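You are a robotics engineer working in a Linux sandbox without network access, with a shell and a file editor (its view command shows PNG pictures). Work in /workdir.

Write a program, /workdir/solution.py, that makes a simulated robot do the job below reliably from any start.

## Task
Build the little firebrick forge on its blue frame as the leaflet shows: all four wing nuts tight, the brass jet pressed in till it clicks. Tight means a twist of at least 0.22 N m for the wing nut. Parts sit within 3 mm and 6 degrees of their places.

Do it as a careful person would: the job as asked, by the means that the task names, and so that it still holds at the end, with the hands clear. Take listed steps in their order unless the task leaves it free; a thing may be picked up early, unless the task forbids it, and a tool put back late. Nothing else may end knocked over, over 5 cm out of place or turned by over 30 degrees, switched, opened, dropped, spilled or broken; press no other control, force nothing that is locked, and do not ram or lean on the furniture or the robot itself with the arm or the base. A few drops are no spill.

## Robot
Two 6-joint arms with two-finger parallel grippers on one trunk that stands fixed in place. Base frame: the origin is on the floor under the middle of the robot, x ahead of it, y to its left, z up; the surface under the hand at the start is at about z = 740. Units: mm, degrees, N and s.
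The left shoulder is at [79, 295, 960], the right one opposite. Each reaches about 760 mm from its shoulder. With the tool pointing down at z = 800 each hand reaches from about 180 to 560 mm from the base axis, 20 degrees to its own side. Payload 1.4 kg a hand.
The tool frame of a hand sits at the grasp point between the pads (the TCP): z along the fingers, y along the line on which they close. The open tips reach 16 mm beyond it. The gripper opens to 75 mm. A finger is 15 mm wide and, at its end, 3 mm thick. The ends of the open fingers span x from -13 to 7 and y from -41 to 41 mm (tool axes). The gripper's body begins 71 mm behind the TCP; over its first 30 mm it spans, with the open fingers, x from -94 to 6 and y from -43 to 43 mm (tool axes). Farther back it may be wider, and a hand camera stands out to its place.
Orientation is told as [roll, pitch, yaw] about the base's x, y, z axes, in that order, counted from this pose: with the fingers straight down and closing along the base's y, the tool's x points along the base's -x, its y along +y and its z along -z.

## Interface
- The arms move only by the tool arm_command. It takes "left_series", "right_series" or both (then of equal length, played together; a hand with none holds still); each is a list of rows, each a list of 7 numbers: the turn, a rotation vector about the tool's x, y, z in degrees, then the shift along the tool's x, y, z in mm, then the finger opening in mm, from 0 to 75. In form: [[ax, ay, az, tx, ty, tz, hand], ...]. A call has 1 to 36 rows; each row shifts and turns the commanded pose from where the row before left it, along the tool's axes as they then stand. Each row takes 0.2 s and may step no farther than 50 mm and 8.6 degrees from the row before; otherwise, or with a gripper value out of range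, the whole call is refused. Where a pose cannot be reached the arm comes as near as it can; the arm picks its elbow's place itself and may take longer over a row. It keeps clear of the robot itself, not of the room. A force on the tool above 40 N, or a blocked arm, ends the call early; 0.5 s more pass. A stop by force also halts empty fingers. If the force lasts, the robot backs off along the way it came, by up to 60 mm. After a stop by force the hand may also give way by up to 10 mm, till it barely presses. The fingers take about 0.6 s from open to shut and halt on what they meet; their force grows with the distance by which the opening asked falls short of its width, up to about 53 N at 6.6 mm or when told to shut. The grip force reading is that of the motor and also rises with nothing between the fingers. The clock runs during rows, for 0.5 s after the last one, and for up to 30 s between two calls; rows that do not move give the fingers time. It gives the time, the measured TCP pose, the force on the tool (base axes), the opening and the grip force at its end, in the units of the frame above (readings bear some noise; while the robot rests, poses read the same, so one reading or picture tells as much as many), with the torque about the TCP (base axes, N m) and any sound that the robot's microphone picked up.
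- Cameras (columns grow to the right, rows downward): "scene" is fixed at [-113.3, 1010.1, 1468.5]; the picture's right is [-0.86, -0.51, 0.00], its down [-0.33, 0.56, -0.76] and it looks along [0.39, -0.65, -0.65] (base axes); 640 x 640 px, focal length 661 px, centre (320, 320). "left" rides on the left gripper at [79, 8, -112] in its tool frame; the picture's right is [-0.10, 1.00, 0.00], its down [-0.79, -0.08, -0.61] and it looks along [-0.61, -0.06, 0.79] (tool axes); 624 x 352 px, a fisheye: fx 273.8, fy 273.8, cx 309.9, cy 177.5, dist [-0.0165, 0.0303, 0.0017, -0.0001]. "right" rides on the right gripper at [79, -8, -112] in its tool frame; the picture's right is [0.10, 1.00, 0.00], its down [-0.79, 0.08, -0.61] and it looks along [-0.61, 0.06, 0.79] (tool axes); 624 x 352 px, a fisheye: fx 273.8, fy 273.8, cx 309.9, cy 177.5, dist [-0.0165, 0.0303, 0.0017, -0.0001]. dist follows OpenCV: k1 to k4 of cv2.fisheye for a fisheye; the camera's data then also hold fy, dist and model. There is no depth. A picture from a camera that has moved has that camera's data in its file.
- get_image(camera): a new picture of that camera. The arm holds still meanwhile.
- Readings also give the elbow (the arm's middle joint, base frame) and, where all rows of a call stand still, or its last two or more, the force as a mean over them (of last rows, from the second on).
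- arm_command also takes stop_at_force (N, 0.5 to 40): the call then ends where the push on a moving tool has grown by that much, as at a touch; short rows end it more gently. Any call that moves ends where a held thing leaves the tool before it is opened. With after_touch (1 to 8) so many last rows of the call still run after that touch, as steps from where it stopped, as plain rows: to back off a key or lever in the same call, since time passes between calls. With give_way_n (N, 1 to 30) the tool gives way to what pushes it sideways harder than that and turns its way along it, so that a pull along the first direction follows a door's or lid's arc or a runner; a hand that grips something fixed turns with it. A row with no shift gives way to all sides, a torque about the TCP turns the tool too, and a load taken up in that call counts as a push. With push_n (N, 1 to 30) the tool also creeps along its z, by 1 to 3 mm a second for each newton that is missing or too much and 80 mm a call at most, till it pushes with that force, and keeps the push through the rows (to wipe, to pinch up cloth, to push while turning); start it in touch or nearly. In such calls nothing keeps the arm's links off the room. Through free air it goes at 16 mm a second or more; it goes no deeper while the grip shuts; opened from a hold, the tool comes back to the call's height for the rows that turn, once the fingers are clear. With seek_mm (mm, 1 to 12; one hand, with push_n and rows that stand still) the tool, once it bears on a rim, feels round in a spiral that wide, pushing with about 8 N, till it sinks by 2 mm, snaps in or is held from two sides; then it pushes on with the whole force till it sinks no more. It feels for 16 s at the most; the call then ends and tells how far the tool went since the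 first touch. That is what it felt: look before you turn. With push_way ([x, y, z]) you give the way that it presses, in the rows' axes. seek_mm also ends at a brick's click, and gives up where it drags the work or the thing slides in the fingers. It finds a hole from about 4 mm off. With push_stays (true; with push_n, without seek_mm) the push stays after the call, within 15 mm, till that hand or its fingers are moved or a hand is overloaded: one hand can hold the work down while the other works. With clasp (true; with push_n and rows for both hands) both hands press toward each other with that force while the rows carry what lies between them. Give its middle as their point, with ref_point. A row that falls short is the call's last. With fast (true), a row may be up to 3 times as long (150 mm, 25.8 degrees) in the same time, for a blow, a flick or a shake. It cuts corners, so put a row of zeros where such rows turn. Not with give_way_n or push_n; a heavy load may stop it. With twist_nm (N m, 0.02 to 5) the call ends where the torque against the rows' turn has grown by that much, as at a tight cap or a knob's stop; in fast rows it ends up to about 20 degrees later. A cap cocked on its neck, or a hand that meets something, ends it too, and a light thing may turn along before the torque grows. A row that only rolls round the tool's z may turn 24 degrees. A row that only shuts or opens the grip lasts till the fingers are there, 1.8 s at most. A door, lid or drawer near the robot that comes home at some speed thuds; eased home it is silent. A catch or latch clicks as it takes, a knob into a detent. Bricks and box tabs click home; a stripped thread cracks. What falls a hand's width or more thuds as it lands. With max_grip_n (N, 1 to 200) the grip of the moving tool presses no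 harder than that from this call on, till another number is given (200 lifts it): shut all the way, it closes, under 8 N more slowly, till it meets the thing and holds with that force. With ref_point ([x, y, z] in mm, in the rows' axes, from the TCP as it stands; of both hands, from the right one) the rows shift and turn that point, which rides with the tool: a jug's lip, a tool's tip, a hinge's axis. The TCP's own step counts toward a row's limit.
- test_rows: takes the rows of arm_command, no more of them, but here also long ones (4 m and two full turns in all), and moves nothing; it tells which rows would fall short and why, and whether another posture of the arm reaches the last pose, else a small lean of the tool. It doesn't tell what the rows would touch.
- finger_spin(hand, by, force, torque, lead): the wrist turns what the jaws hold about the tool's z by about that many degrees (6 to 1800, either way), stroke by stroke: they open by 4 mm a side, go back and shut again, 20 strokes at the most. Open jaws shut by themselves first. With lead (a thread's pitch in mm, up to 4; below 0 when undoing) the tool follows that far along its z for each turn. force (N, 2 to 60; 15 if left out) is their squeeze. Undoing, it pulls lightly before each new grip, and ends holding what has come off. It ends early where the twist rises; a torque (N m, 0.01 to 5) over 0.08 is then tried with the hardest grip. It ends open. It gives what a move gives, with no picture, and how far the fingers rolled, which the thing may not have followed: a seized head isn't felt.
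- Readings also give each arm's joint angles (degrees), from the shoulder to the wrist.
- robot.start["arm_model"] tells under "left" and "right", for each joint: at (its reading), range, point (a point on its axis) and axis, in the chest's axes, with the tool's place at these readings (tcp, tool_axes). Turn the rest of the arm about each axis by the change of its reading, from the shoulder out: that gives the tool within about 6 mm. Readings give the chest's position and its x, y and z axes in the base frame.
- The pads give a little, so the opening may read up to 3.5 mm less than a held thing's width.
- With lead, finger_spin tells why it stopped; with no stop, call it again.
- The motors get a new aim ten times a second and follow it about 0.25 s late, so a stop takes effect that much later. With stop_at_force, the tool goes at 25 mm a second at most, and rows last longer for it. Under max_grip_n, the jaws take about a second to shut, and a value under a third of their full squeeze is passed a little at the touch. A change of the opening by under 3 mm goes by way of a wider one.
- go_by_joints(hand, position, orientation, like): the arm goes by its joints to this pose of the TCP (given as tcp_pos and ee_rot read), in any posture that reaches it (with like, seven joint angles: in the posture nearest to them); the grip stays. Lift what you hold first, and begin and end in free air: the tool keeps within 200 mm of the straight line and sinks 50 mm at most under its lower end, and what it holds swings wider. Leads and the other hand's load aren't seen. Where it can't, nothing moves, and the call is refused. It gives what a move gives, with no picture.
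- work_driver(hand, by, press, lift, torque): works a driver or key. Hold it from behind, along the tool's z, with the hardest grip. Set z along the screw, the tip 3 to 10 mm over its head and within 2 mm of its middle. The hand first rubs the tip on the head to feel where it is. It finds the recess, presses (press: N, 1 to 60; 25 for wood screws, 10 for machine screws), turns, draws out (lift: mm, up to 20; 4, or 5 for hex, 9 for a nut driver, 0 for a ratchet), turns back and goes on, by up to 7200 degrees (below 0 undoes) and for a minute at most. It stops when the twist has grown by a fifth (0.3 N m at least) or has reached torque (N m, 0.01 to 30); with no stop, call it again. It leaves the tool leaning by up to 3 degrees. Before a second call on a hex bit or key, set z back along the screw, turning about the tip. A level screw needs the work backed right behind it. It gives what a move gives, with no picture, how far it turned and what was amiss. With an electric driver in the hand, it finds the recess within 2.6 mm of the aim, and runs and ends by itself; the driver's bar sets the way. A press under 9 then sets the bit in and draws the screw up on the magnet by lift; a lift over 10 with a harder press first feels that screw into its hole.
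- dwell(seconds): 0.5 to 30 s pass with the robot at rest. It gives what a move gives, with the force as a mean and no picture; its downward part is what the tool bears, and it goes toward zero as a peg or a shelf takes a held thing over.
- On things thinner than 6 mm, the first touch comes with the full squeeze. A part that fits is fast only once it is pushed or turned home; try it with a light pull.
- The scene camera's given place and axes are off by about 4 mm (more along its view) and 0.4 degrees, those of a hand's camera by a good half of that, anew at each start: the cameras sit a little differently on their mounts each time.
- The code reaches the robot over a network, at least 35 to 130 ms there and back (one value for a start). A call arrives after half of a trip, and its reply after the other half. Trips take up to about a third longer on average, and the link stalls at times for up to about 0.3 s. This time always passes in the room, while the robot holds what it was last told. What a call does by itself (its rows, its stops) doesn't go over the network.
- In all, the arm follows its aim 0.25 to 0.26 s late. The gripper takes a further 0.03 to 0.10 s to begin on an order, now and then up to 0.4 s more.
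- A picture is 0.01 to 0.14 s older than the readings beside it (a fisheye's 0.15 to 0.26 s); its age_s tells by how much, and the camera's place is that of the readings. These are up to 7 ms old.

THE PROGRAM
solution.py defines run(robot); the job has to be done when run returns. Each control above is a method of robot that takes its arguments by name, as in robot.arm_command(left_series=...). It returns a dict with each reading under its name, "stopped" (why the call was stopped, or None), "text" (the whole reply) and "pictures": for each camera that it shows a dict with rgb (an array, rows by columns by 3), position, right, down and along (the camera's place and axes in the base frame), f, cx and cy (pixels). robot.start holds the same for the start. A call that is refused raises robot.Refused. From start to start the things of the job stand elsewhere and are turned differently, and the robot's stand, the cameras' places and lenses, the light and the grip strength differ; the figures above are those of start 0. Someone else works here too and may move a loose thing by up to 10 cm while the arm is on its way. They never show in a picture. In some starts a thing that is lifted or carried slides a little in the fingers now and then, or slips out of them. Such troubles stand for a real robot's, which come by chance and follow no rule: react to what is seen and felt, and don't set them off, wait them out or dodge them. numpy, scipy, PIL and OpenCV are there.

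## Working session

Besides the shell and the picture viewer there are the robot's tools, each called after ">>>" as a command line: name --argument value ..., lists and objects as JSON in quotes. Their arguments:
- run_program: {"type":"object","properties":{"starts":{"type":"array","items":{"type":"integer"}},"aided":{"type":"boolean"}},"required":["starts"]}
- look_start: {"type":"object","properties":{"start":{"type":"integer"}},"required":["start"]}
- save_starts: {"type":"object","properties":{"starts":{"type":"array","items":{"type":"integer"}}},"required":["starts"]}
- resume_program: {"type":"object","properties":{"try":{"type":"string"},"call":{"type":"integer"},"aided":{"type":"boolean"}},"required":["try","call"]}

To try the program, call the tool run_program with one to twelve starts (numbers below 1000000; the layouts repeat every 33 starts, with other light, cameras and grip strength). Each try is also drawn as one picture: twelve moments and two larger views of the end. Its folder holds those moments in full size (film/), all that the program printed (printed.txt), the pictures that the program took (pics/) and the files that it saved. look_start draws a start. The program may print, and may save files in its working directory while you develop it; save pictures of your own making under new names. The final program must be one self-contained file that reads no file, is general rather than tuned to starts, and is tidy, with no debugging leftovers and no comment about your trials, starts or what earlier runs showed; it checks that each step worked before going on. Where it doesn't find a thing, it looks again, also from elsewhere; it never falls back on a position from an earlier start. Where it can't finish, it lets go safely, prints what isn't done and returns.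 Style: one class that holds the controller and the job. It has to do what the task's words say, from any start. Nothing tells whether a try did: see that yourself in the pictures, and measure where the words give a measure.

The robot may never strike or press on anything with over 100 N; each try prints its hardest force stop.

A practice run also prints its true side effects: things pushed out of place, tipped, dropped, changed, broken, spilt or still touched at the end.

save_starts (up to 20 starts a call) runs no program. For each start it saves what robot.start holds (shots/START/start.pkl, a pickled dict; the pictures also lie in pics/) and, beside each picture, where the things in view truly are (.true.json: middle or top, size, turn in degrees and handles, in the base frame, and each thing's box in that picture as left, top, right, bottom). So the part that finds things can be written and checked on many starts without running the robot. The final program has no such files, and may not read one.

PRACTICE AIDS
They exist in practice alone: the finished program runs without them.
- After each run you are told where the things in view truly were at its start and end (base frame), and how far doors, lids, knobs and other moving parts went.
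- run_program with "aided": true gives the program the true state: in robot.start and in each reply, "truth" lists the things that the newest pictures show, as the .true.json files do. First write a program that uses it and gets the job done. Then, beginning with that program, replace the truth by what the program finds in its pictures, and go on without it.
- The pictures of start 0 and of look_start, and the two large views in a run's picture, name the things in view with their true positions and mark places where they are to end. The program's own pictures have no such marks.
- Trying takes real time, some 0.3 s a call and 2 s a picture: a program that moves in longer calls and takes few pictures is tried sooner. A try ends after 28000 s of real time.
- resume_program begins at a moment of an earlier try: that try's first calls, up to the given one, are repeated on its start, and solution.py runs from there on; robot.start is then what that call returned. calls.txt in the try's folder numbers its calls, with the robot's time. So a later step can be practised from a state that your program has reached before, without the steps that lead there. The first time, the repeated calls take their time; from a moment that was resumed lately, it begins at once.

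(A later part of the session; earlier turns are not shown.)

```bash
cd /workdir; cat src/i_handle.py src/j_job.py
```

```text
    # ------------------------------------------------------------ picking up and putting down

    def check_grip(self, arm):
        thing = arm.held
        if thing and arm.opening < thing.hold.least:
            arm.held = None
            self.attach(thing, None)
            thing.misses = 9
            raise Setback(f'the {thing.kind} is not in the hand')

    def check_place(self, arm, thing, pose):
        """Makes sure that a thing is at about this pose, unless the robot's trunk hides it."""
        seen = self.observe(arm, thing)
        in_view = pose[0, 3] > 240 or not self.whim and thing.fit and thing.fit.count > 40
        if in_view and not seen or norm((self.where(thing) - pose)[:3, 3]) > 10:
            thing.misses += 2
            if not seen:
                self.distrust(thing)
            raise Setback(f'the {thing.kind} is not where it was')

    def pick(self, arm, thing, tool, opening):
        """Takes a thing, with the hand at the tool pose, and lifts it."""
        hold = thing.hold = self.hold_for(thing)
        grasp = inverse(self.where(thing)) @ tool
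        self.trace('PICK', thing.kind, arm.hand, tool[:3, 3], 'tilt %.0f' % (180 - lean(tool)), apply(grasp, FINGERTIP), self.posture(arm, tool)[0])
        arm.grip = arm.opening = min(opening, 75)
        self.reach(arm, shift(*hold.rise * self.upward(thing)) @ tool)
        self.check_place(arm, thing, tool @ inverse(grasp))
        above = shift(*(hold.rise - 4) * self.upward(thing))
        self.settle(arm, above @ self.where(thing) @ grasp, 2.5, height=6, twist=3)
        self.glide(arm, shift(z=1) @ self.where(thing) @ grasp)
        if SHAPES[thing.kind].radius < 50 or thing.kind == 'bar':
            self.observe(arm, thing, NUDGE)
        if self.settle(arm, self.where(thing) @ grasp, 1 + SHAPES[thing.kind].radius / 50) > 7:
            self.distrust(thing)
            raise Setback(f'the hand does not get down to the {thing.kind}')
        if SHAPES[thing.kind].radius < 46:
            self.grip(arm, 0, max_grip_n=10)
        self.grip(arm, 0, max_grip_n=200)
        self.trace('  grip', arm.opening)
        if arm.opening > (40 if opening == HOLDS['nut'].wide else hold.most):
            self.distrust(thing)
            raise Setback(f'the fingers have caught the {thing.kind} badly')
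        self.attach(thing, arm)
        arm.held = thing
        self.check_grip(arm)
        self.square_up(thing, arm.opening)
        self.lift(arm, hold.rise)
        self.inspect(arm, SLIP / 4)

    def distrust(self, thing):
        """Doubts the place of a thing that a hand has fumbled; if that goes on, gives it up."""
        thing.doubt += SHOVE
        if self.whim and norm((self.where(thing) - self.where(self.frame))[:2, 3]) > 110:
            self.lose(thing)

    def square_up(self, thing, opening):
        """Allows for the closing fingers having centred a thing and turned it their way."""
        pose, pad = thing.pose, shift(*FINGERTIP)
        spin = np.cross(pose[:3, 2], pose[:3, 2] * (1, 0, 1))
        if thing.kind == 'nut':
            slant = wrap(np.degrees(np.arctan2(pose[1, 0], pose[1, 1])), 180)
            most = 2.4 * max(opening, 9) - 20 if opening < 34 else 90
            pose = pose @ turn('z', np.clip(slant, -most, most) - slant)
        elif SHAPES[thing.kind].period:
            across = pose[:3, np.abs(pose[1, :3]).argmax()]
            spin = np.arcsin(np.cross(across, EY)) * np.sign(across[1])
        pose = pad @ motion(np.r_[0, 0, 0, spin]) @ inverse(pad) @ pose
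        thing.pose = shift(y=-apply(pose, SHAPES[thing.kind].centre)[1]) @ pose

    def inspect(self, arm, doubt=SLIP / 16):
        """Checks that the hand still holds its thing, and sees how."""
        self.check_grip(arm)
        before = arm.held.pose  # dev
        self.observe(arm, arm.held, doubt)
        self.trace('  inhand', step_between(before, arm.held.pose) / (1, 1, 1, DEG, DEG, DEG))

    def aligned(self, thing, target):
        """The target pose, turned as the thing's symmetry allows to be nearest to the thing."""
        yaw = heading(inverse(target) @ self.where(thing))
        if thing.kind == 'nut' or not SHAPES[thing.kind].period:
            return target @ turn('z', yaw)
        return target @ turn('z', yaw - wrap(yaw, 180))

    def misfit(self, thing, target):
        """How far a thing is off the target, in mm and degrees, in the target's axes."""
        goal = self.aligned(thing, target)
        step = step_between(goal, self.where(thing)).reshape(2, 3) @ (inverse(target) @ goal)[:3, :3].T
        return step[0], step[1] / DEG

    def tool_for(self, arm, target, up=0.):
        return shift(z=up) @ self.aligned(arm.held, target) @ inverse(arm.held.pose)

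    def landing(self, arm, target, way):
        """The best tool pose to put the held thing at the target by this way, or None."""
        tools = alike(arm.held.kind, target) @ inverse(arm.held.pose)
        merit = self.merits(arm, tools, way, arm.opening + 4,
                            self.obstacles(arm, partner=False), -1.5, -1)
        return tools[merit.argmax()] if merit.max() > -np.inf else None

    def bring(self, arm, target, way):
        """Carries the held thing to the top of a way that leads down to the target."""
        tool = self.landing(arm, target, way)
        if tool is None:
            raise Setback(f'the {arm.held.kind} sits badly in the hand')
        self.trace('BRING', target[:3, 3], self.posture(arm, tool)[0])
        self.reach(arm, way[-1] @ tool)
        self.inspect(arm, SLIP / 4)

    def hover(self, arm, target, up, within, height=1.3):
        """Holds the thing that far above the target."""
        goal, form = self.tool_for(arm, target, up), SHAPES[arm.held.kind]
        if norm(step_between(arm.tool, goal) * (1, 1, 1, 100, 100, 100)) > 7:
            self.glide(arm, goal)
        self.settle(arm, goal, within, arm.held.pose[:3, 3], height, within / form.high[0] / DEG)

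    def sink(self, arm, target, heights, force):
        """Takes the thing to these heights above the target in turn, and presses it down."""
        poses = [arm.tool] + [self.tool_for(arm, target, up) for up in heights]
        rows = [row for start, goal in zip(poses, poses[1:])
                for row in self.straight_rows(arm, goal, 9., start=start)]
        press = self.thrust(arm, self.where(arm.held)[:3, 3], -force * EZ)
        self.play({arm: [*rows, rows[-1] + press / 2, rows[-1] + press]})
        self.inspect(arm)

    def release(self, arm, parent=None):
        """Lets the held thing go where it stands and draws the hand clear of it."""
        thing, hold, obstacles = arm.held, HOLDS[arm.held.kind], self.obstacles(arm)
        room = {slack: self.clearance(arm, hold.way @ arm.tool, arm.opening + slack, obstacles,
                                      far=4.).min() for slack in (4.5, 8, 12, 16)}
        slack = max(slack for slack in room if room[slack] > room[4.5] - .5)
        if slack < 8 or thing.kind not in BRICKS:
            self.relax(arm)
        self.attach(thing, parent)
        arm.held = None
        self.grip(arm, arm.opening + slack)
        if abs(arm.tool[2, 1]) > .5:
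            self.lift(arm, 30, 6., -arm.tool[:3, 2])
        self.lift(arm, hold.rise, 10.)
        thing.doubt = spread(1.5, 1, 1.5, 1.5)
        self.trace('  released', arm.opening)

    def set_down(self, arm, spot):
        thing = arm.held
        self.bring(arm, spot, course(25 * EZ))
        self.hover(arm, spot, 4, 3, 2.5)
        self.sink(arm, spot, [-1.5], 1.5)
        self.release(arm)
        self.observe(arm)
        self.level(thing, TABLE_Z)
        if lean(spot) > 1 or thing.fit and thing.fit.met < .6:
            self.lose(thing)
            self.search(thing.kind)

    def put_aside(self, arm, *chosen, reserved=()):
        """Sets the held thing down at the chosen spot, or else at a free one, upright if it can."""
        thing = arm.held
        hanging = [resting(thing.kind, turn('y', -tilt) @ DOWN @ thing.pose) for tilt in (15, 45)]
        free = (self.free_spots(thing, stance, [arm], reserved)
                for stance in (np.eye(4), *hanging, shift(z=12) @ hanging[0]))
        for spot in itertools.chain(chosen, *(itertools.islice(spots, 150) for spots in free)):
            if self.landing(arm, spot, course(25 * EZ)) is not None:
                return self.set_down(arm, spot)
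        raise Setback(f'no room to put the {thing.kind} down')

    def let_down(self, arm):
        """Lowers the held thing onto whatever is under it, and lets it go."""
        poses, load = shift(z=-np.arange(0, 400, 3)) @ arm.tool, (SHAPES[arm.held.kind], arm.held.pose)
        room = self.clearance(arm, poses, arm.opening, self.obstacles(arm), load)
        self.glide(arm, poses[((room < 0) | (self.posture(arm, poses)[1] < 0))[1:].argmax()])
        self.release(arm)

    def empty_hands(self):
        for arm in self.arms:
            if arm.held:
                self.put_aside(arm)

    def level(self, thing, z):
        """Takes in that a thing stands flat at this height, unless it is seen not to."""
        pose = self.where(thing)
        if lean(pose) < 6 and abs(pose[2, 3] - z) < 4.5:
            step = step_between(pose, shift(*pose[:2, 3], z) @ turn('z', heading(pose)))
            information = np.diag([0, 0, 25, 1e6, 1e6, 0])
            self.unsettle(thing, spread(.1 + abs(step[2]), 3, 3, lean(pose) / 2))
            self.learn(self.gain(thing), information, information @ step)
            self.sight(self.views[-1], thing)

    def rake(self, thing, stroke):
        """Pushes a part along by that stroke with the shut fingers. Tells whether it could."""
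        form, pose, ahead = SHAPES[thing.kind], self.where(thing), unit(stroke)
        points, across, plans = apply(pose, form.hull), np.cross(EZ, ahead), []
        side, cant, yaw, tilt = np.mgrid[-.18:.19:.09, -40:42:4, 0:360:45, -48:49:12].reshape(4, -1)
        middle = apply(pose, form.centre) + (3.5 - np.ptp(points[:, 2]) / 4) * EZ
        tips = (middle + np.outer(side * np.ptp(points @ across), across)
                - np.arange(form.radius + 14, 0, -1)[:, None, None] * ahead)
        tips = tips[(distance(form.solids, apply(inverse(pose), tips)) < 12).argmax(0), range(len(side))]
        starts, ends = (shift(*(tips + part * stroke).T) @ turn('z', np.arctan2(*ahead[1::-1]) / DEG)
                        @ turn('y', cant * (1 - .4 * part)) @ turn('x', tilt) @ turn('z', yaw)
                        @ DOWN @ shift(*-FINGERTIP) for part in (0, 1))
        up = (points[:, 2].max() - middle[2] + 12) * EZ
        way = course(up, up + 24 * (ahead + EZ))
        for arm in self.arms:
            others = self.obstacles(arm, [thing], False)
            merit = (self.merits(arm, starts, way, 0, [*others, (form, pose)]) - np.abs(cant) / 8
                     + self.merits(arm, ends, course(up), 0, others) - 25 * np.abs(side))
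            plans.append((merit.max(), arm, starts[merit.argmax()], ends[merit.argmax()]))
        merit, arm, tool, end = max(plans, key=lambda plan: plan[0])
        self.trace('RAKE', thing.kind, pose[:2, 3], stroke, arm.hand, merit, 'tilt %.0f' % (180 - lean(tool)), self.posture(arm, tool)[0])
        if merit == -np.inf:
            return False
        arm.grip = arm.opening = 0
        self.reach(arm, way[-1] @ tool)
        self.check_place(arm, thing, pose)
        self.glide(arm, shift(*up) @ tool)
        self.glide(arm, tool)
        self.settle(arm, tool, 3)
        rows = self.straight_rows(arm, end, 7.)
        push = self.thrust(arm, apply(tool, FINGERTIP), form.weight * (.8 * ahead - .4 * EZ))
        self.play({arm: rows + push})
        drawn = max((apply(arm.tool, FINGERTIP) - apply(tool, FINGERTIP)) @ ahead - 6, 0)
        self.put(thing, shift(*drawn * ahead) @ pose, 2 * SHOVE)
        self.lift(arm, 30)
        self.trace('  raked', drawn)
        self.check_place(arm, thing, self.where(thing))
        self.trace('  now', self.where(thing)[:2, 3])
        return True

    def draw_off_trunk(self, bar, reserved):
        """Rakes a bar that lies close along the trunk away from it."""
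        pose = self.where(bar)
        room = [(SHAPES['bar'], shift(x - pose[0, 3]) @ pose) for x in (224, 244, 264)]
        for other in self.touching(room, bar):
            if self.where(other)[0, 3] > pose[0, 3]:
                self.park(other, [*room, *reserved], alone=True)
        self.rake(bar, (244 - pose[0, 3]) * EX)

    def dislodge(self, thing):
        """Rakes a part that has fallen where it cannot be gripped into the open, if it can."""
        self.attach(thing, None)
        form, pose, frame = SHAPES[thing.kind], thing.pose, self.where(self.frame)
        bay = np.array([400, 280 * np.sign(pose[1, 3] - frame[1, 3])])
        strokes = [length * (frame @ turn('z', yaw))[:3, 0] * (1, 1, 0)
                   for length in (45, 85, 130) for yaw in np.arange(0, 360, 22.5)]
        others = self.obstacles(self.arms[0], [thing], False)[2:]
        for stroke in sorted(strokes, key=lambda s: 1.2 * norm(s) + norm(pose[:2, 3] + s[:2] - bay)):
            path = shift(*np.outer(stroke, np.linspace(0, 1, 7))) @ pose
            room = np.min([gaps(form, path, *other, 3.) for other in others], 0)
            thing.pose = path[-1]
            free = (room.min() > min(room[0], 0) - 3 and self.table_margin(path[-1, :3, 3]) > 40
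                    and self.graspable(thing))
            thing.pose = pose
            if free and self.rake(thing, stroke):
                return True
        return False

    def park(self, thing, reserved=(), wanted=None, alone=False):
        """Moves a thing to a free spot, if it can; wanted tells each arm's holds to be allowed.

        A fallen thing is turned toward upright on the way. Unless it is to be moved alone, what
        keeps the hands off it is moved first.
        """
        if self.by_the_trunk(thing):
            self.draw_off_trunk(thing, reserved)
        hold, usual = self.hold_for(thing), HOLDS[thing.kind]
        wanted = wanted or dict.fromkeys(self.arms, (usual.merits > -2) | (hold is not usual))
        forge = [(FORGE, pose) for form, pose in reserved if form is SITE][-1:]
        searches = [(self.pickups, hold.width + 14), (self.askew, hold.wide)][:1 + (hold is usual)]
        for stance, (search, opening) in itertools.product(hold.goals, searches):
            found = {arm: search(arm, thing) for arm in self.arms}
            for arm in sorted(self.arms, key=lambda arm: -(found[arm][0] + hold.merits).max()):
                merit, tools = found[arm]
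                merit[merit < (-30 if alone else -999)] = -np.inf
                taker = arm if wanted[arm].any() else self.other(arm)
                for spot in itertools.islice(self.free_spots(thing, stance, {arm, taker}, reserved),
                                             (24 if hold is usual else 60) * int(merit.max() > -np.inf)):
                    total = merit + hold.merits + self.options(
< truncated lines 278-555 >
        way = course(-(length + 7) * inward, -(length + 7) * inward + hold.rise * EZ)
        end = (shift(*(length - half - 5) * inward + top * EZ) @ self.where(self.frame)
               @ shift(*brick.pose[:3, 3]) @ turn('z', 90 - 90 * axis) @ hold.headings)
        wanted = np.abs(apply(hold.poses, FINGERTIP[None])[:, 0, 0]) < (14 if wall else 34)
        plans = []
        for arm in self.arms:
            merit, tools = self.options(arm, hold, end, way, 0, row, wanted)
            merit += 2 * hold.merits - norm((arm.tool - end[0])[:3, 3]) / 100
            plans.append((merit.max(), arm, tools[merit.argmax()]))
        merit, arm, tool = max(plans, key=lambda plan: plan[0])
        self.trace('PUSH', brick.kind, axis, sign * length, arm.hand, merit, 'tilt %.0f' % (180 - lean(tool)), self.posture(arm, tool)[0])
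        if merit == -np.inf:
            return False
        start, arm.grip, arm.opening = shift(*-(length + 7) * inward) @ tool, 0, 0
        self.reach(arm, way[-1] @ tool)
        self.observe(arm)
        self.glide(arm, start)
        self.settle(arm, start, 2, height=1.5, twist=1)
        self.shove(arm, row, half, axis, sign, shift(*5 * inward) @ start)
        self.glide(arm, shift(*-7 * inward) @ arm.tool, 6.)
        self.lift(arm, hold.rise)
        self.observe(arm, brick, NUDGE)
        self.trace('  row', *[self.stray(brick)[:2] for brick in row])
        return True

    def shove(self, arm, row, half, axis, sign, goal):
        """Edges the finger on, in steps that shrink as the row's first brick nears its place."""
        axes = self.where(self.frame)[:3, :3]
        inward, height, force = sign * axes[:, axis], goal[2, 3], 0.
        here, there = self.posture(arm, np.array([goal, shift(*10 * inward) @ goal]))[0]
        lead = .9 * np.clip(there - here, -FRICTION, FRICTION)
        for _ in range(18):
            order = (self.order(arm, self.posture(arm, goal)[0]) + lead
                     + self.thrust(arm, goal[:3, 3], force * inward))
            self.play({arm: np.linspace(arm.q + arm.lag, order, 4)[1:]})
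            front = sign * apply(inverse(self.where(self.frame)), arm.tool[:3, 3])[axis] + 4.3
            moving = 0
            for brick in row:
                driven = front + half - sign * brick.pose[axis, 3]
                brick.pose = shift(*sign * max(driven, 0) * np.eye(3)[axis]) @ brick.pose
                brick.doubt += NUDGE * (driven > -4)
                moving += driven > -2 and sign * self.stray(brick)[axis] < -3
                front = sign * brick.pose[axis, 3] + half - .5
            self.observe(arm)
            miss = -self.stray(row[0])
            self.trace('  pushed', (arm.tool - goal)[:3, 3] @ axes, '%.1f' % (arm.tool[2, 3] - height), *[self.stray(brick)[:2] for brick in row], wrap(heading(row[0].pose), 180))
            if sign * miss[axis] < .6 or norm((goal - arm.tool)[:3, 3]) > 20:
                return
            step = np.r_[np.clip(.4 * miss[:2], -.8, .8), .5 * (height - arm.tool[2, 3])]
            step[axis] = sign * np.clip(.6 * sign * miss[axis] - 1.5 * (not force), .8 * bool(force), 4.5)
            goal, force = shift(*axes @ step) @ goal, max(moving, force, 1)

    def tidy(self, last):
        """Pushes the bricks of a layer home, and takes the last one up again if it is still off."""
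        place = self.built[last]
        axes = {'flat': (1,) if place.depth else (0, 1), 'bored': (0, 1), 'long': (1,), 'short': ()}
        for limit in np.arange(1.4, 2.3, .15) + .4 * (last.kind == 'long'):
            faults = sorted(((abs(self.stray(brick)[axis]), brick, axis) for axis in axes[last.kind]
                             for brick in self.layer(place)), key=lambda fault: -fault[0])
            if not any(self.push(brick, axis) for size, brick, axis in faults if size > limit):
                break
        off = self.stray(last)[:2] * (1.4 if last.kind == 'long' else 1, 1)
        if norm(off) > min(2.3 + self.whim / 5, 2.8) and self.graspable(last):
            self.built.pop(last)
            raise Setback(f'the {last.kind} brick has to be set again')

    def wing_stroke(self, nut):
        """The hand that turns a nut best, and its poses through a stroke, in the frame's axes."""
        hold, plans = HOLDS['wings'], []
        tools = (shift(*self.built[nut].pose[:2, 3], BAR_TOP) @ hold.headings)[:, None] @ hold.poses
        poses = self.where(self.frame) @ tools.reshape(-1, 4, 4)
        for arm in self.arms:
            low, high = (self.merits(arm, poses, way, hold.width, self.obstacles(arm, [nut], False),
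                                     leeway=3).reshape(len(tools), -1)
                         for way in (course(4 * EZ), hold.way))
            for count in (25, 23, 21, 19, 17):
                spans = (np.arange(len(tools))[:, None] - np.arange(count)) % len(tools)
                merit = low[spans].min(1) + .1 * high[spans[:, count // 2]] + 3 * hold.merits + count
                first, tilt = np.unravel_index(merit.argmax(), merit.shape)
                plans.append((merit.max(), arm, tools[spans[first], tilt]))
        merit, arm, stroke = max(plans, key=lambda plan: plan[0])
        self.trace('TURN', arm.hand, merit, len(stroke), 'tilt %.0f' % (180 - lean(stroke[0])), *self.posture(arm, self.where(self.frame) @ stroke[[0, -1]])[0])
        if merit == -np.inf:
            raise Setback('no room to turn the nut')
        return arm, stroke

    def swing(self, arm, stroke, last, force=0., **options):
        """Turns the hand on to a pose of a stroke, pressing down on the way. Tells where it got."""
        poses = self.where(self.frame) @ stroke
        first = (poses[:, :3, 1] @ arm.tool[:3, 1]).argmax()
        steps = np.r_[first, np.linspace(first, last, abs(last - first) + 1).round()].astype(int)
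        path, tip = self.posture(arm, poses[steps])[0], apply(poses[0], FINGERTIP)
        orders = [self.order(arm, q) + joint_torques(arm.base, q, tip, -push * EZ) / STIFFNESS
                  for q, push in zip(path, np.minimum(np.abs(last - steps), force))]
        orders += .8 * np.clip(3 * np.gradient(path, axis=0), -FRICTION, FRICTION)
        if self.play({arm: eased(orders, 50, swing=24 if 'fast' in options else 8.2)}, **options):
            return last
        return min((poses[:, :3, 1] @ arm.tool[:3, 1]).argmax(), last - 1)

    def twist(self, arm):
        """The tightening torque about the upright, told by how far the last joint gives."""
        return self.strain(arm)[5] * STIFFNESS[5] / arm.tool[2, 2]

    def turn_nut(self, arm, nut, stroke, steps, torque):
        """Turns a nut on its thread by so many steps of a stroke. Tells whether it took the torque.

        The closing fingers turn a free nut their way; any other is gripped just ahead of its wings.
        """
        end, free, start = len(stroke) - 1, False, heading(stroke[0] @ DOWN)
        step = wrap(heading(stroke[1] @ DOWN) - start)
        for _ in range(34):
            high, twist = nut.pose[2, 3] > BAR_TOP + 5.5 and step < 0, 0.
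            first = round((heading(nut.pose) - start) / step + 1.5) % 24
            first = at = 0 if free or first > end - 2 else first
            self.swing(arm, stroke, first, fast=True)
            self.check_command(arm)
            self.grip(arm, 0, max_grip_n=20)
            if arm.opening > 11:
                at = self.swing(arm, stroke, min(first + steps, end), 3 * high,
                                twist_nm=.2 if step < 0 else 2, max_grip_n=20 if free else 200)
                twist = self.twist(arm)
                self.trace('  stroke', first, at, arm.opening, self.strain(arm), twist, apply(inverse(self.where(self.frame) @ stroke[at]) @ arm.tool, FINGERTIP) - FINGERTIP)
            while at < min(first + steps, end) and arm.opening > 11:
                at = self.swing(arm, stroke, at + 1, max_grip_n=200)
                twist = self.twist(arm)
                self.trace('  tighten', at, arm.opening, self.strain(arm), twist, self.reply[arm.hand + '_torque'][2])
                if not TIGHT / 2 < twist < torque:
                    break
            held = arm.opening > 11
            free = held and at == end and twist < TIGHT / 2
            steps -= (at - first) * (held and not high)
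            if not free:
                self.relax(arm)
            self.grip(arm, HOLDS['wings'].width, max_grip_n=200)
            if high or not free or steps <= 0:
                self.sight_nut(arm, nut)
            if held and twist >= torque or steps <= 0:
                return held and twist >= torque
        raise Setback('the nut does not get tight')

    def screw_down(self, nut, steps, torque):
        """Runs a wing nut down its stud; one that seats with less than full torque is eased off."""
        hold, (arm, stroke) = HOLDS['wings'], self.wing_stroke(nut)
        middle = len(stroke) // 2
        self.checkpoint('screw')
        arm.grip = arm.opening = hold.width
        self.reach(arm, shift(z=hold.rise) @ self.where(self.frame) @ stroke[middle])
        self.observe(arm)
        self.glide(arm, self.where(self.frame) @ stroke[middle])
        self.sight_nut(arm, nut)
        stuck = self.turn_nut(arm, nut, stroke, steps, torque)
        jammed = stuck and nut.pose[2, 3] > BAR_TOP + 3
        if jammed or stuck and torque < TIGHT:
            self.turn_nut(arm, nut, stroke[::-1], 18, TIGHT)
        self.swing(arm, stroke, middle)
        self.lift(arm, hold.rise)
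        if jammed:
            raise Setback('the nut jams on its way down')

    def sight_nut(self, arm, nut):
        """Sees how far down its stud a nut has got, and how its wings stand."""
        self.things.remove(nut)
        self.observe(arm)
        self.things.append(nut)
        poses = (shift(*self.built[nut].pose[:2, 3], BAR_TOP + np.array([[0], [3], [6]]))
                 @ turn('z', np.arange(0, 180, 22.5))).reshape(-1, 4, 4)
        self.put(nut, poses[0], PICTURE_NOISE, self.frame)
        fit = self.best_fit(self.views[-1], nut, poses, spread(.4, 1, .5, 10), .55, self.remember())
        self.trace('  nut', nut.pose[:3, 3], fit and fit.met)

    def build(self, place):
        if place not in self.built.values():
            self.fit(place)
        part = next(part for part in self.built if self.built[part] is place)
        if place.kind in BRICKS and place not in self.places[:2]:
            self.tidy(part)
        while place.turns:
            which, steps, torque = place.turns[0]
            self.screw_down(self.layer(place)[which], steps, torque)
            place.turns = place.turns[1:]
        place.done = True
        self.trace('DONE', place.kind, self.stray(part))

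    def lose(self, thing):
        """Gives up what is known of a thing's place, so that it will be searched for."""
        self.hints.setdefault(thing.kind, []).append(apply(self.where(thing), SHAPES[thing.kind].centre))
        self.things.remove(thing)

    def find_lost(self):
        """Looks after the things that were missed in the pictures, and searches for those gone."""
        for thing in list(self.things):
            if thing.misses > 1 and thing not in self.built and thing.kind != 'leaflet':
                self.trace('LOST', thing.kind, thing.misses, self.where(thing)[:3, 3])
                if thing.misses < 9 and self.look_over(thing) or thing is self.frame and self.built:
                    thing.misses = 0
                else:
                    self.lose(thing)
        for kind in SHAPES:
            if kind != 'rest':
                self.search(kind)
        self.frame = self.of_kind('frame')[0]

    def back_off(self):
        """Takes both hands into free air after a setback."""
        for arm in self.arms:
            arm.burden, arm.aim = 0., forward(arm.base, arm.q)
            self.anchor(arm)
            if not arm.held:
                self.grip(arm, arm.opening + 10 * (arm.grip < arm.opening - 3), max_grip_n=200)
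            load = arm.held and (SHAPES[arm.held.kind], arm.held.pose)
            if self.clearance(arm, arm.tool[None], arm.opening, self.obstacles(arm), load)[0] < 12:
                self.lift(arm, 35)
            try:
                self.check_grip(arm)
            except Setback:
                pass
            self.observe(arm, arm.held, SLIP)

    def next_step(self):
        """The name of the first step that is still to do, and the step; or None."""
        if not self.surveyed:
            return 'finding the parts', self.survey
        if not self.places:
            return 'setting the frame up', self.prepare_site
        for number, place in enumerate(self.places, 1):
            if not place.done:
                return f'part {number}, {place.kind}', lambda: self.build(place)
        if not self.reviewed:
            return 'the last check', self.review
        return None

    def review(self):
        """Looks the forge over, and pushes the loose brick under the burner home if need be."""
        bored = self.support('nozzle')
        for side in (1, -1):
            self.jog('jet')
            self.look_at(apply(self.where(bored), np.array([50. * side, 0, 34])), 20)
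        for limit in (1.4, 1.8, 2.2):
            if abs(self.stray(bored)[0]) > limit:
                self.push(bored, 0)
        self.reviewed = True

    def work(self):
        """Does one step after another, each up to eight times."""
        setbacks = {}
        while self.next_step():
            name, step = self.next_step()
            self.checkpoint(name)
            self.whim = setbacks.get(name, 0)
            try:
                if self.whim and self.whim % 2 == 0:
                    self.empty_hands()
                if self.surveyed:
                    self.find_lost()
                step()
            except (Setback, self.robot.Refused) as trouble:
                print(f'{name}: {trouble}')
                self.trace('SETBACK', name, trouble)
                setbacks[name] = self.whim + 1
                self.back_off()
                if setbacks[name] == 8:
                    return

    def finish(self):
        """Puts down what is held, takes the hands clear and tells what is not done."""
        for action, arm in itertools.product((self.put_aside, self.let_down, self.go_home), self.arms):
            try:
                if arm.held or action == self.go_home:
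                    action(arm)
            except (Setback, self.robot.Refused) as trouble:
                print(f'clearing the {arm.hand} hand: {trouble}')
        for part in self.built:
            self.trace('END', part.kind, self.stray(part), lean(self.where(part)), part.misses)
            if norm(self.stray(part)[:2]) > 3:
                print(f'Not done: a {part.kind} sits {norm(self.stray(part)[:2]):.1f} mm off its place.')
        print(f'Not done: {self.next_step()[0]}, and all after it.' if self.next_step()
              else 'All parts are in.')
```

```bash
cd /workdir; sed -n 276,360p src/i_handle.py; sed -n 1,200p src/j_job.py
```

```text
                                             (24 if hold is usual else 60) * int(merit.max() > -np.inf)):
                    total = merit + hold.merits + self.options(
                        arm, hold, spot @ hold.headings, hold.way, 14 if hold is usual else 6,
                        [thing], merit > -np.inf)[0]
                    if total.max() == -np.inf:
                        continue
                    after = spot if thing.kind == 'jet' else spot @ inverse(stance)
                    if (self.rightable(arm, thing, spot) if stance is hold.goals[-1] is not hold.goals[0]
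                            else self.options(taker, usual, after @ usual.headings, usual.way, 20,
                                              [thing], wanted[taker], forge)[0].max() > -np.inf):
                        self.trace('PARK', thing.kind, spot[:2, 3], total.max(), lean(self.where(thing)), '->', lean(spot))
                        self.pick(arm, thing, tools[total.argmax()], opening)
                        self.put_aside(arm, spot, reserved=reserved)
                        return True
        return not alone and self.free_up(thing, reserved) and self.park(thing, reserved, wanted, True)

    def free_up(self, thing, reserved):
        """Parks what is in the way of the best hold on a thing. Tells whether anything was moved."""
        hold, movable = self.hold_for(thing), set(self.loose()) - set(self.of_kind('pipe'))
        plans = [((merit + hold.merits).max(), arm, tools[(merit + hold.merits).argmax()])
                 for arm in self.arms for merit, tools in (self.pickups(arm, thing, but=movable),
                                                           self.askew(arm, thing, movable))]
        merit, arm, tool = max(plans, key=lambda plan: plan[0])
        return merit > -np.inf and self.clear(hold.way @ tool, hold.wide, thing, reserved)

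    def clear(self, tools, opening, but, reserved=()):
        """Parks what a hand would touch at these poses. Tells whether anything was moved."""
        room = [body for tool in tools
                for body in [*self.hand_bodies(tool, opening), (CAMERA_ARM, tool)]]
        return any([self.park(other, [*room, *reserved], alone=True)
                    for other in self.touching(room, but) if other.kind != 'pipe'])

    def loose(self, *kinds):
        """The parts, of these kinds or of all, that are not built in."""
        return [thing for thing in self.of_kind(*kinds or HOLDS) if thing not in self.built]

    def plan_fetch(self, kind, target, way, but=()):
        """The best merit, arm, part and tool pose for a place, and the holds that suit the place."""
        hold, plans, wanted = HOLDS[kind], [(-np.inf, None, None, None)], {}
        astray = [part for part in self.loose(kind) if norm((self.where(part) - target)[:3, 3]) < 40]
        for arm in self.arms:
            there = hold.merits + self.options(arm, hold, alike(kind, target), way, 4,
                                               [*but, *astray])[0]
            wanted[arm] = there > -np.inf
            for thing in astray or self.loose(kind):
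                if self.hold_for(thing) is hold or kind == 'jet':
                    merit, tools = self.pickups(arm, thing, wanted[arm], but, hold=hold)
                    merit += there + self.whim * self.dice.normal(size=len(merit))
                    plans.append((merit.max(), arm, thing, tools[merit.argmax()]))
        return *max(plans, key=lambda plan: plan[0]), wanted

    def make_way(self, kind, target, way, wanted):
        """Moves a part that cannot be fetched as it lies, or else what hinders the hand at its place."""
        parts = sorted(self.loose(kind), key=lambda thing: self.where(thing)[0, 3])
        if np.any([*wanted.values()]) and any(self.park(part, wanted=wanted) for part in parts):
            return True
        hold = HOLDS[kind]
        merit, _, part, tool, _ = self.plan_fetch(kind, target, way, self.loose())
        if merit > -np.inf:
            there = way[:, None] @ alike(kind, target) @ inverse(self.where(part)) @ tool
            if self.clear([*hold.way @ tool, *there.reshape(-1, 4, 4)], hold.width + 14, part):
                return True
        return any(self.dislodge(part) for part in parts)

    def fetch(self, kind, target, way):
        """Gets a loose part of this kind into a hand that can put it at the target."""
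        for arm in self.arms:
            if arm.held and arm.held.kind == kind:
                return arm
        self.empty_hands()
        room = [(SHAPES[kind], pose) for pose in way @ target]
        for other in self.touching(room, margin=12):
            if other.kind not in (kind, 'pipe') and self.top(other) > target[2, 3]:
                self.park(other, room)
        for _ in range(7):
            merit, arm, thing, tool, wanted = self.plan_fetch(kind, target, way)
            self.trace('FETCH', kind, merit, [int(wanted[arm].sum()) for arm in self.arms])
            if merit > -np.inf:
                self.pick(arm, thing, tool, HOLDS[kind].width + 14)
                return arm
            if not self.make_way(kind, target, way, wanted):
                break
        raise Setback(f'no way to bring a {kind} to its place')

    # ------------------------------------------------------------ the job

    def cramped(self, site):
        """The parts that would be hard to get at once the forge stands at this site."""
        return [thing for thing in self.loose()
                if norm(self.where(thing)[:2, 3] - site[:2, 3]) < 270
                and not self.graspable(thing, but=self.things, more=[(FORGE, site)])]

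    def prepare_site(self):
        """Clears a site that both hands reach, and takes the frame there."""
        self.empty_hands()
        sweep = self.choose_site()
        room = [(SITE, pose) for pose in sweep]
        self.trace('SITE', sweep[-1][:2, 3], heading(sweep[-1]), [t.kind for t in self.touching(room, margin=9)])
        for thing in self.loose():
            if thing.kind != 'pipe' and self.top(thing) > TABLE_Z + SHAPES[thing.kind].high[2] + 5:
                self.park(thing, room[::3])
        off, spin = self.misfit(self.frame, sweep[-1])
        if norm(off) > 15 or abs(spin[2]) > 12:
            waiting = sorted({*self.touching(room, margin=9), *self.cramped(sweep[-1])},
                             key=lambda thing: (-SHAPES[thing.kind].high[2], thing.slots[0]))
            for alone in (True, False):
                waiting = [thing for thing in waiting if not self.park(thing, room[::3], alone=alone)]
            if not self.touching(room):
                self.move_frame(sweep[-1])
            elif self.whim < 5:
                raise Setback('the site is not clear')
        for thing in self.cramped(self.where(self.frame)):
            self.park(thing)
        self.places = places(1 if self.where(self.frame)[0, 1] > 0 else -1)

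    def move_frame(self, site):
        """Carries the frame to the site by two opposite studs."""
        tools, rise = self.stud_holds(site), shift(z=HOLDS['stud'].rise)
        self.checkpoint('frame')
        for arm, go in zip(self.arms, (self.reach, lambda arm, goal: self.travel({arm: goal}))):
            arm.grip = arm.opening = 36
            go(arm, rise @ self.where(self.frame) @ tools[arm])
            if not self.observe(arm, self.frame, NUDGE):
                self.frame.misses += 2
                raise Setback('the frame is not where it was')
        self.carry(tools, self.where(self.frame), 0)
        for arm in self.arms:
            self.settle(arm, self.where(self.frame) @ tools[arm], 1.5, height=3, twist=3)
            arm.grip = 0
        self.play({arm: [arm.q + arm.lag] for arm in self.arms})
        self.trace('  grip', [arm.opening for arm in self.arms])
        start = self.where(self.frame)
        for goal, up, share in ((start, 14, .5), (site, 14, .5), (site, -2, .4), (site, 0, 0)):
            if min(arm.opening for arm in self.arms) < 4:
                break
            self.carry(tools, shift(7, 0, up) @ goal, share)
        holder = max(self.arms, key=lambda arm: arm.opening)
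        end = holder.tool @ inverse(tools[holder])
        self.put(self.frame, shift(*end[:2, 3], TABLE_Z) @ turn('z', heading(end)), 3 * SHOVE)
        for arm in self.arms:
            arm.grip, arm.burden = 36, 0.
        self.play({arm: [arm.q] * 3 for arm in self.arms})
        self.play({arm: self.straight_rows(arm, rise @ arm.tool) for arm in self.arms})
        if not all([self.observe(arm, self.frame, NUDGE) for arm in self.arms]):
            self.frame.misses += 2
        self.trace('  frame off', *self.misfit(self.frame, site))
        if self.frame.misses > 1 or norm(self.misfit(self.frame, site)[0]) > 20:
            raise Setback('the frame did not get to its place')

    def carry(self, tools, pose, share):
        """Moves both hands to their holds on the frame at this pose, bearing a share of it."""
        count = max(len(line(arm.tool, pose @ tools[arm], 12.)) for arm in self.arms) + 3
        for arm in self.arms:
            arm.burden = share * SHAPES['frame'].weight
        self.play({arm: self.straight_rows(arm, pose @ tools[arm], 30., count) for arm in self.arms})
        self.trace('  carry', *[(arm.tool - pose @ tools[arm])[:3, 3] for arm in self.arms], [arm.opening for arm in self.arms])

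    def support(self, kind):
        """The thing that a part of this kind is built onto."""
        return self.of_kind(RESTS_ON.get(kind, 'frame'))[0]

    def target(self, place, offset=(0, 0, 0)):
        """Where the part of a place is to be set down, shifted in the frame's axes."""
        beside = [self.stray(brick)[1] for brick in self.layer(place)[-1:] if place.gap]
        pose = self.where(self.frame) @ shift(*offset) @ shift(y=place.gap + sum(beside)) @ place.pose
        if place.kind in RESTS_ON:
            below = self.support(place.kind)
            pose[:3, 3] = apply(self.where(below), SHAPES[below.kind].high * EZ) - place.depth * EZ
        return pose

    def stray(self, part):
        """How far a built part is off its place, in the frame's axes."""
        return (inverse(self.where(self.frame)) @ self.where(part) - self.built[part].pose)[:3, 3]

    def layer(self, place):
        return [part for part in self.built if self.built[part].pose[2, 3] == place.pose[2, 3]]

    def jog(self, kind):
        """Allows for the loose parts under a burner part having been jogged."""
        while kind in RESTS_ON:
            below, kind = self.support(kind), RESTS_ON[kind]
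            below.doubt = NUDGE.copy() if kind == 'bored' else WOBBLE.copy()

    def peck(self, arm, place, aim, heights, force):
        """Lowers the held part at an aim in the frame's axes, and tells how far off it ends."""
        self.jog(place.kind)
        self.sink(arm, self.where(self.frame) @ aim, heights, force)
        off, spin = self.misfit(arm.held, self.target(place))
        self.trace('  peck', heights[-1], (inverse(place.pose) @ aim)[:2, 3], '->', off, spin, self.strain(arm), 'ray', unit((self.where(arm.held) - self.views[-1].camera)[:3, 3]) @ self.target(place)[:3, :3])
        return off, spin

    def seat(self, arm, place):
        """Lowers the held part onto its place, aiming anew for as long as it lands beside it."""
        middle = inverse(self.where(self.frame)) @ self.target(place)
        trim, yaw, half, wild = np.zeros(2), 0., SHAPES[place.kind].high[0], 0
        sight = unit((inverse(self.target(place)) @ self.camera(arm)[0])[:2, 3])
        for attempt in range(36):
            probe = bool(place.depth) * .3 * attempt ** .5 * turn('z', 137.5 * attempt)[:2, 0]
            probe += (probe @ sight) * sight * (half < 30)
            aim = middle @ shift(*(trim + probe)) @ turn('z', yaw)
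            off, spin = self.peck(arm, place, aim, [place.depth + 6, place.depth - 3], 1.5)
            trim = np.clip(trim - .6 * (off[:2] - probe), -6, 6)
            yaw = np.clip(yaw - .6 * spin[2], -2, 2)
            if 1.5 < off[2] < place.depth - 2 and norm(off[:2]) < 4.5:
                if place.kind == 'short':
                    aim = middle @ shift(*.3 * trim) @ turn('z', yaw)
                off, spin = self.peck(arm, place, aim, [-2], 3)
            ends = np.abs(off) + half * DEG * np.abs(spin[[0, 2, 1]]) * (0, .6, 1)
            if ends[2] < min(.6 * place.depth or 4.5, 4.5) and all(
                    ends[:2] < place.slack + attempt / 12):
                return
            wild += norm(off[:2]) > 12 or norm(spin[:2]) > 8
            if wild > 3:
                break
        raise Setback(f'the {place.kind} does not go into its place')

    def centre(self, arm, place):
        """Uses the play of a burner part in its socket to bring it over the frame's middle."""
        trim = np.zeros(2)
        for gain in (.2, .6, .6, .6, .6):
            off = (inverse(self.where(self.frame)) @ self.where(arm.held))[:2, 3]
            if norm(off) < 1:
                return
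            trim = np.clip(trim - gain * off, -3, 3)
            self.peck(arm, place, shift(*trim) @ place.pose, [4, -1], 1.5)

    def click_in(self, arm, place):
        """Presses the jet in till it snaps, gripping it higher in case the fingers are in the way."""
        jet = arm.held
        for force in (5, 7, 10, 13):
            if force > 5 and not self.clicked:
                self.relax(arm)
                self.attach(jet, self.support('jet'))
                self.grip(arm, 28)
                self.glide(arm, shift(z=3) @ arm.tool)
                self.grip(arm, 0)
                self.attach(jet, arm)
            if not self.clicked:
                self.peck(arm, place, inverse(self.where(self.frame)) @ self.target(place), [-1], force)
        if not self.clicked:
            raise Setback('the jet does not click')

    def fit(self, place):
        """Fetches the part for a place and puts it there."""
        way = course(*place.entry @ self.where(self.frame)[:3, :3].T)
        arm = self.fetch(place.kind, self.target(place), way)
        part, self.clicked = arm.held, False
        self.jog(place.kind)
        self.bring(arm, self.target(place), way)
        self.checkpoint('held ' + place.kind)
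        for corner in place.entry[::-1] if len(place.entry) > 1 else ():
            self.hover(arm, self.target(place, corner), 0, 2.5, 4)
        self.seat(arm, place)
        if place.kind in ('nozzle', 'pipe'):
            self.centre(arm, place)
        if place.kind == 'jet':
            self.click_in(arm, place)
        self.release(arm, self.support(place.kind))
        self.jog(place.kind)
        for brick in self.layer(place) if place.kind in BRICKS else ():
            brick.doubt += NUDGE
        self.observe(arm)
        off, spin = self.misfit(part, self.target(place))
        self.trace('PUT', place.kind, off, spin, part.fit and part.fit.met)
        if abs(off[2]) > 4.5 or norm(spin[:2]) > 8:
            raise Setback(f'the {place.kind} did not stay in its place')
        self.level(part, self.target(place)[2, 3])
        if place.kind == 'bar':
            self.put(part, place.pose, spread(.5, .1, .1, .4), self.frame)
            self.support('nozzle').freedom = np.array([1, .1, 1, 1, 1, .1])
        self.built[part] = place

    def push(self, brick, axis):
        """Pushes a brick home along an axis of the frame with the back of a finger, if it can."""
        hold, wall = HOLDS['push'], brick.kind == 'long'
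        half, top = SHAPES[brick.kind].high[[axis - wall, 2]]
        sign, length = -np.sign(self.stray(brick)[axis]), abs(self.stray(brick)[axis])
        inward = sign * self.where(self.frame)[:3, axis]
        row = sorted(self.layer(self.built[brick]), key=lambda other: sign * other.pose[1, 3])
        row = row[row.index(brick):] if axis and not wall else [brick]
        way = course(-(length + 7) * inward, -(length + 7) * inward + hold.rise * EZ)
        end = (shift(*(length - half - 5) * inward + top * EZ) @ self.where(self.frame)
               @ shift(*brick.pose[:3, 3]) @ turn('z', 90 - 90 * axis) @ hold.headings)
```

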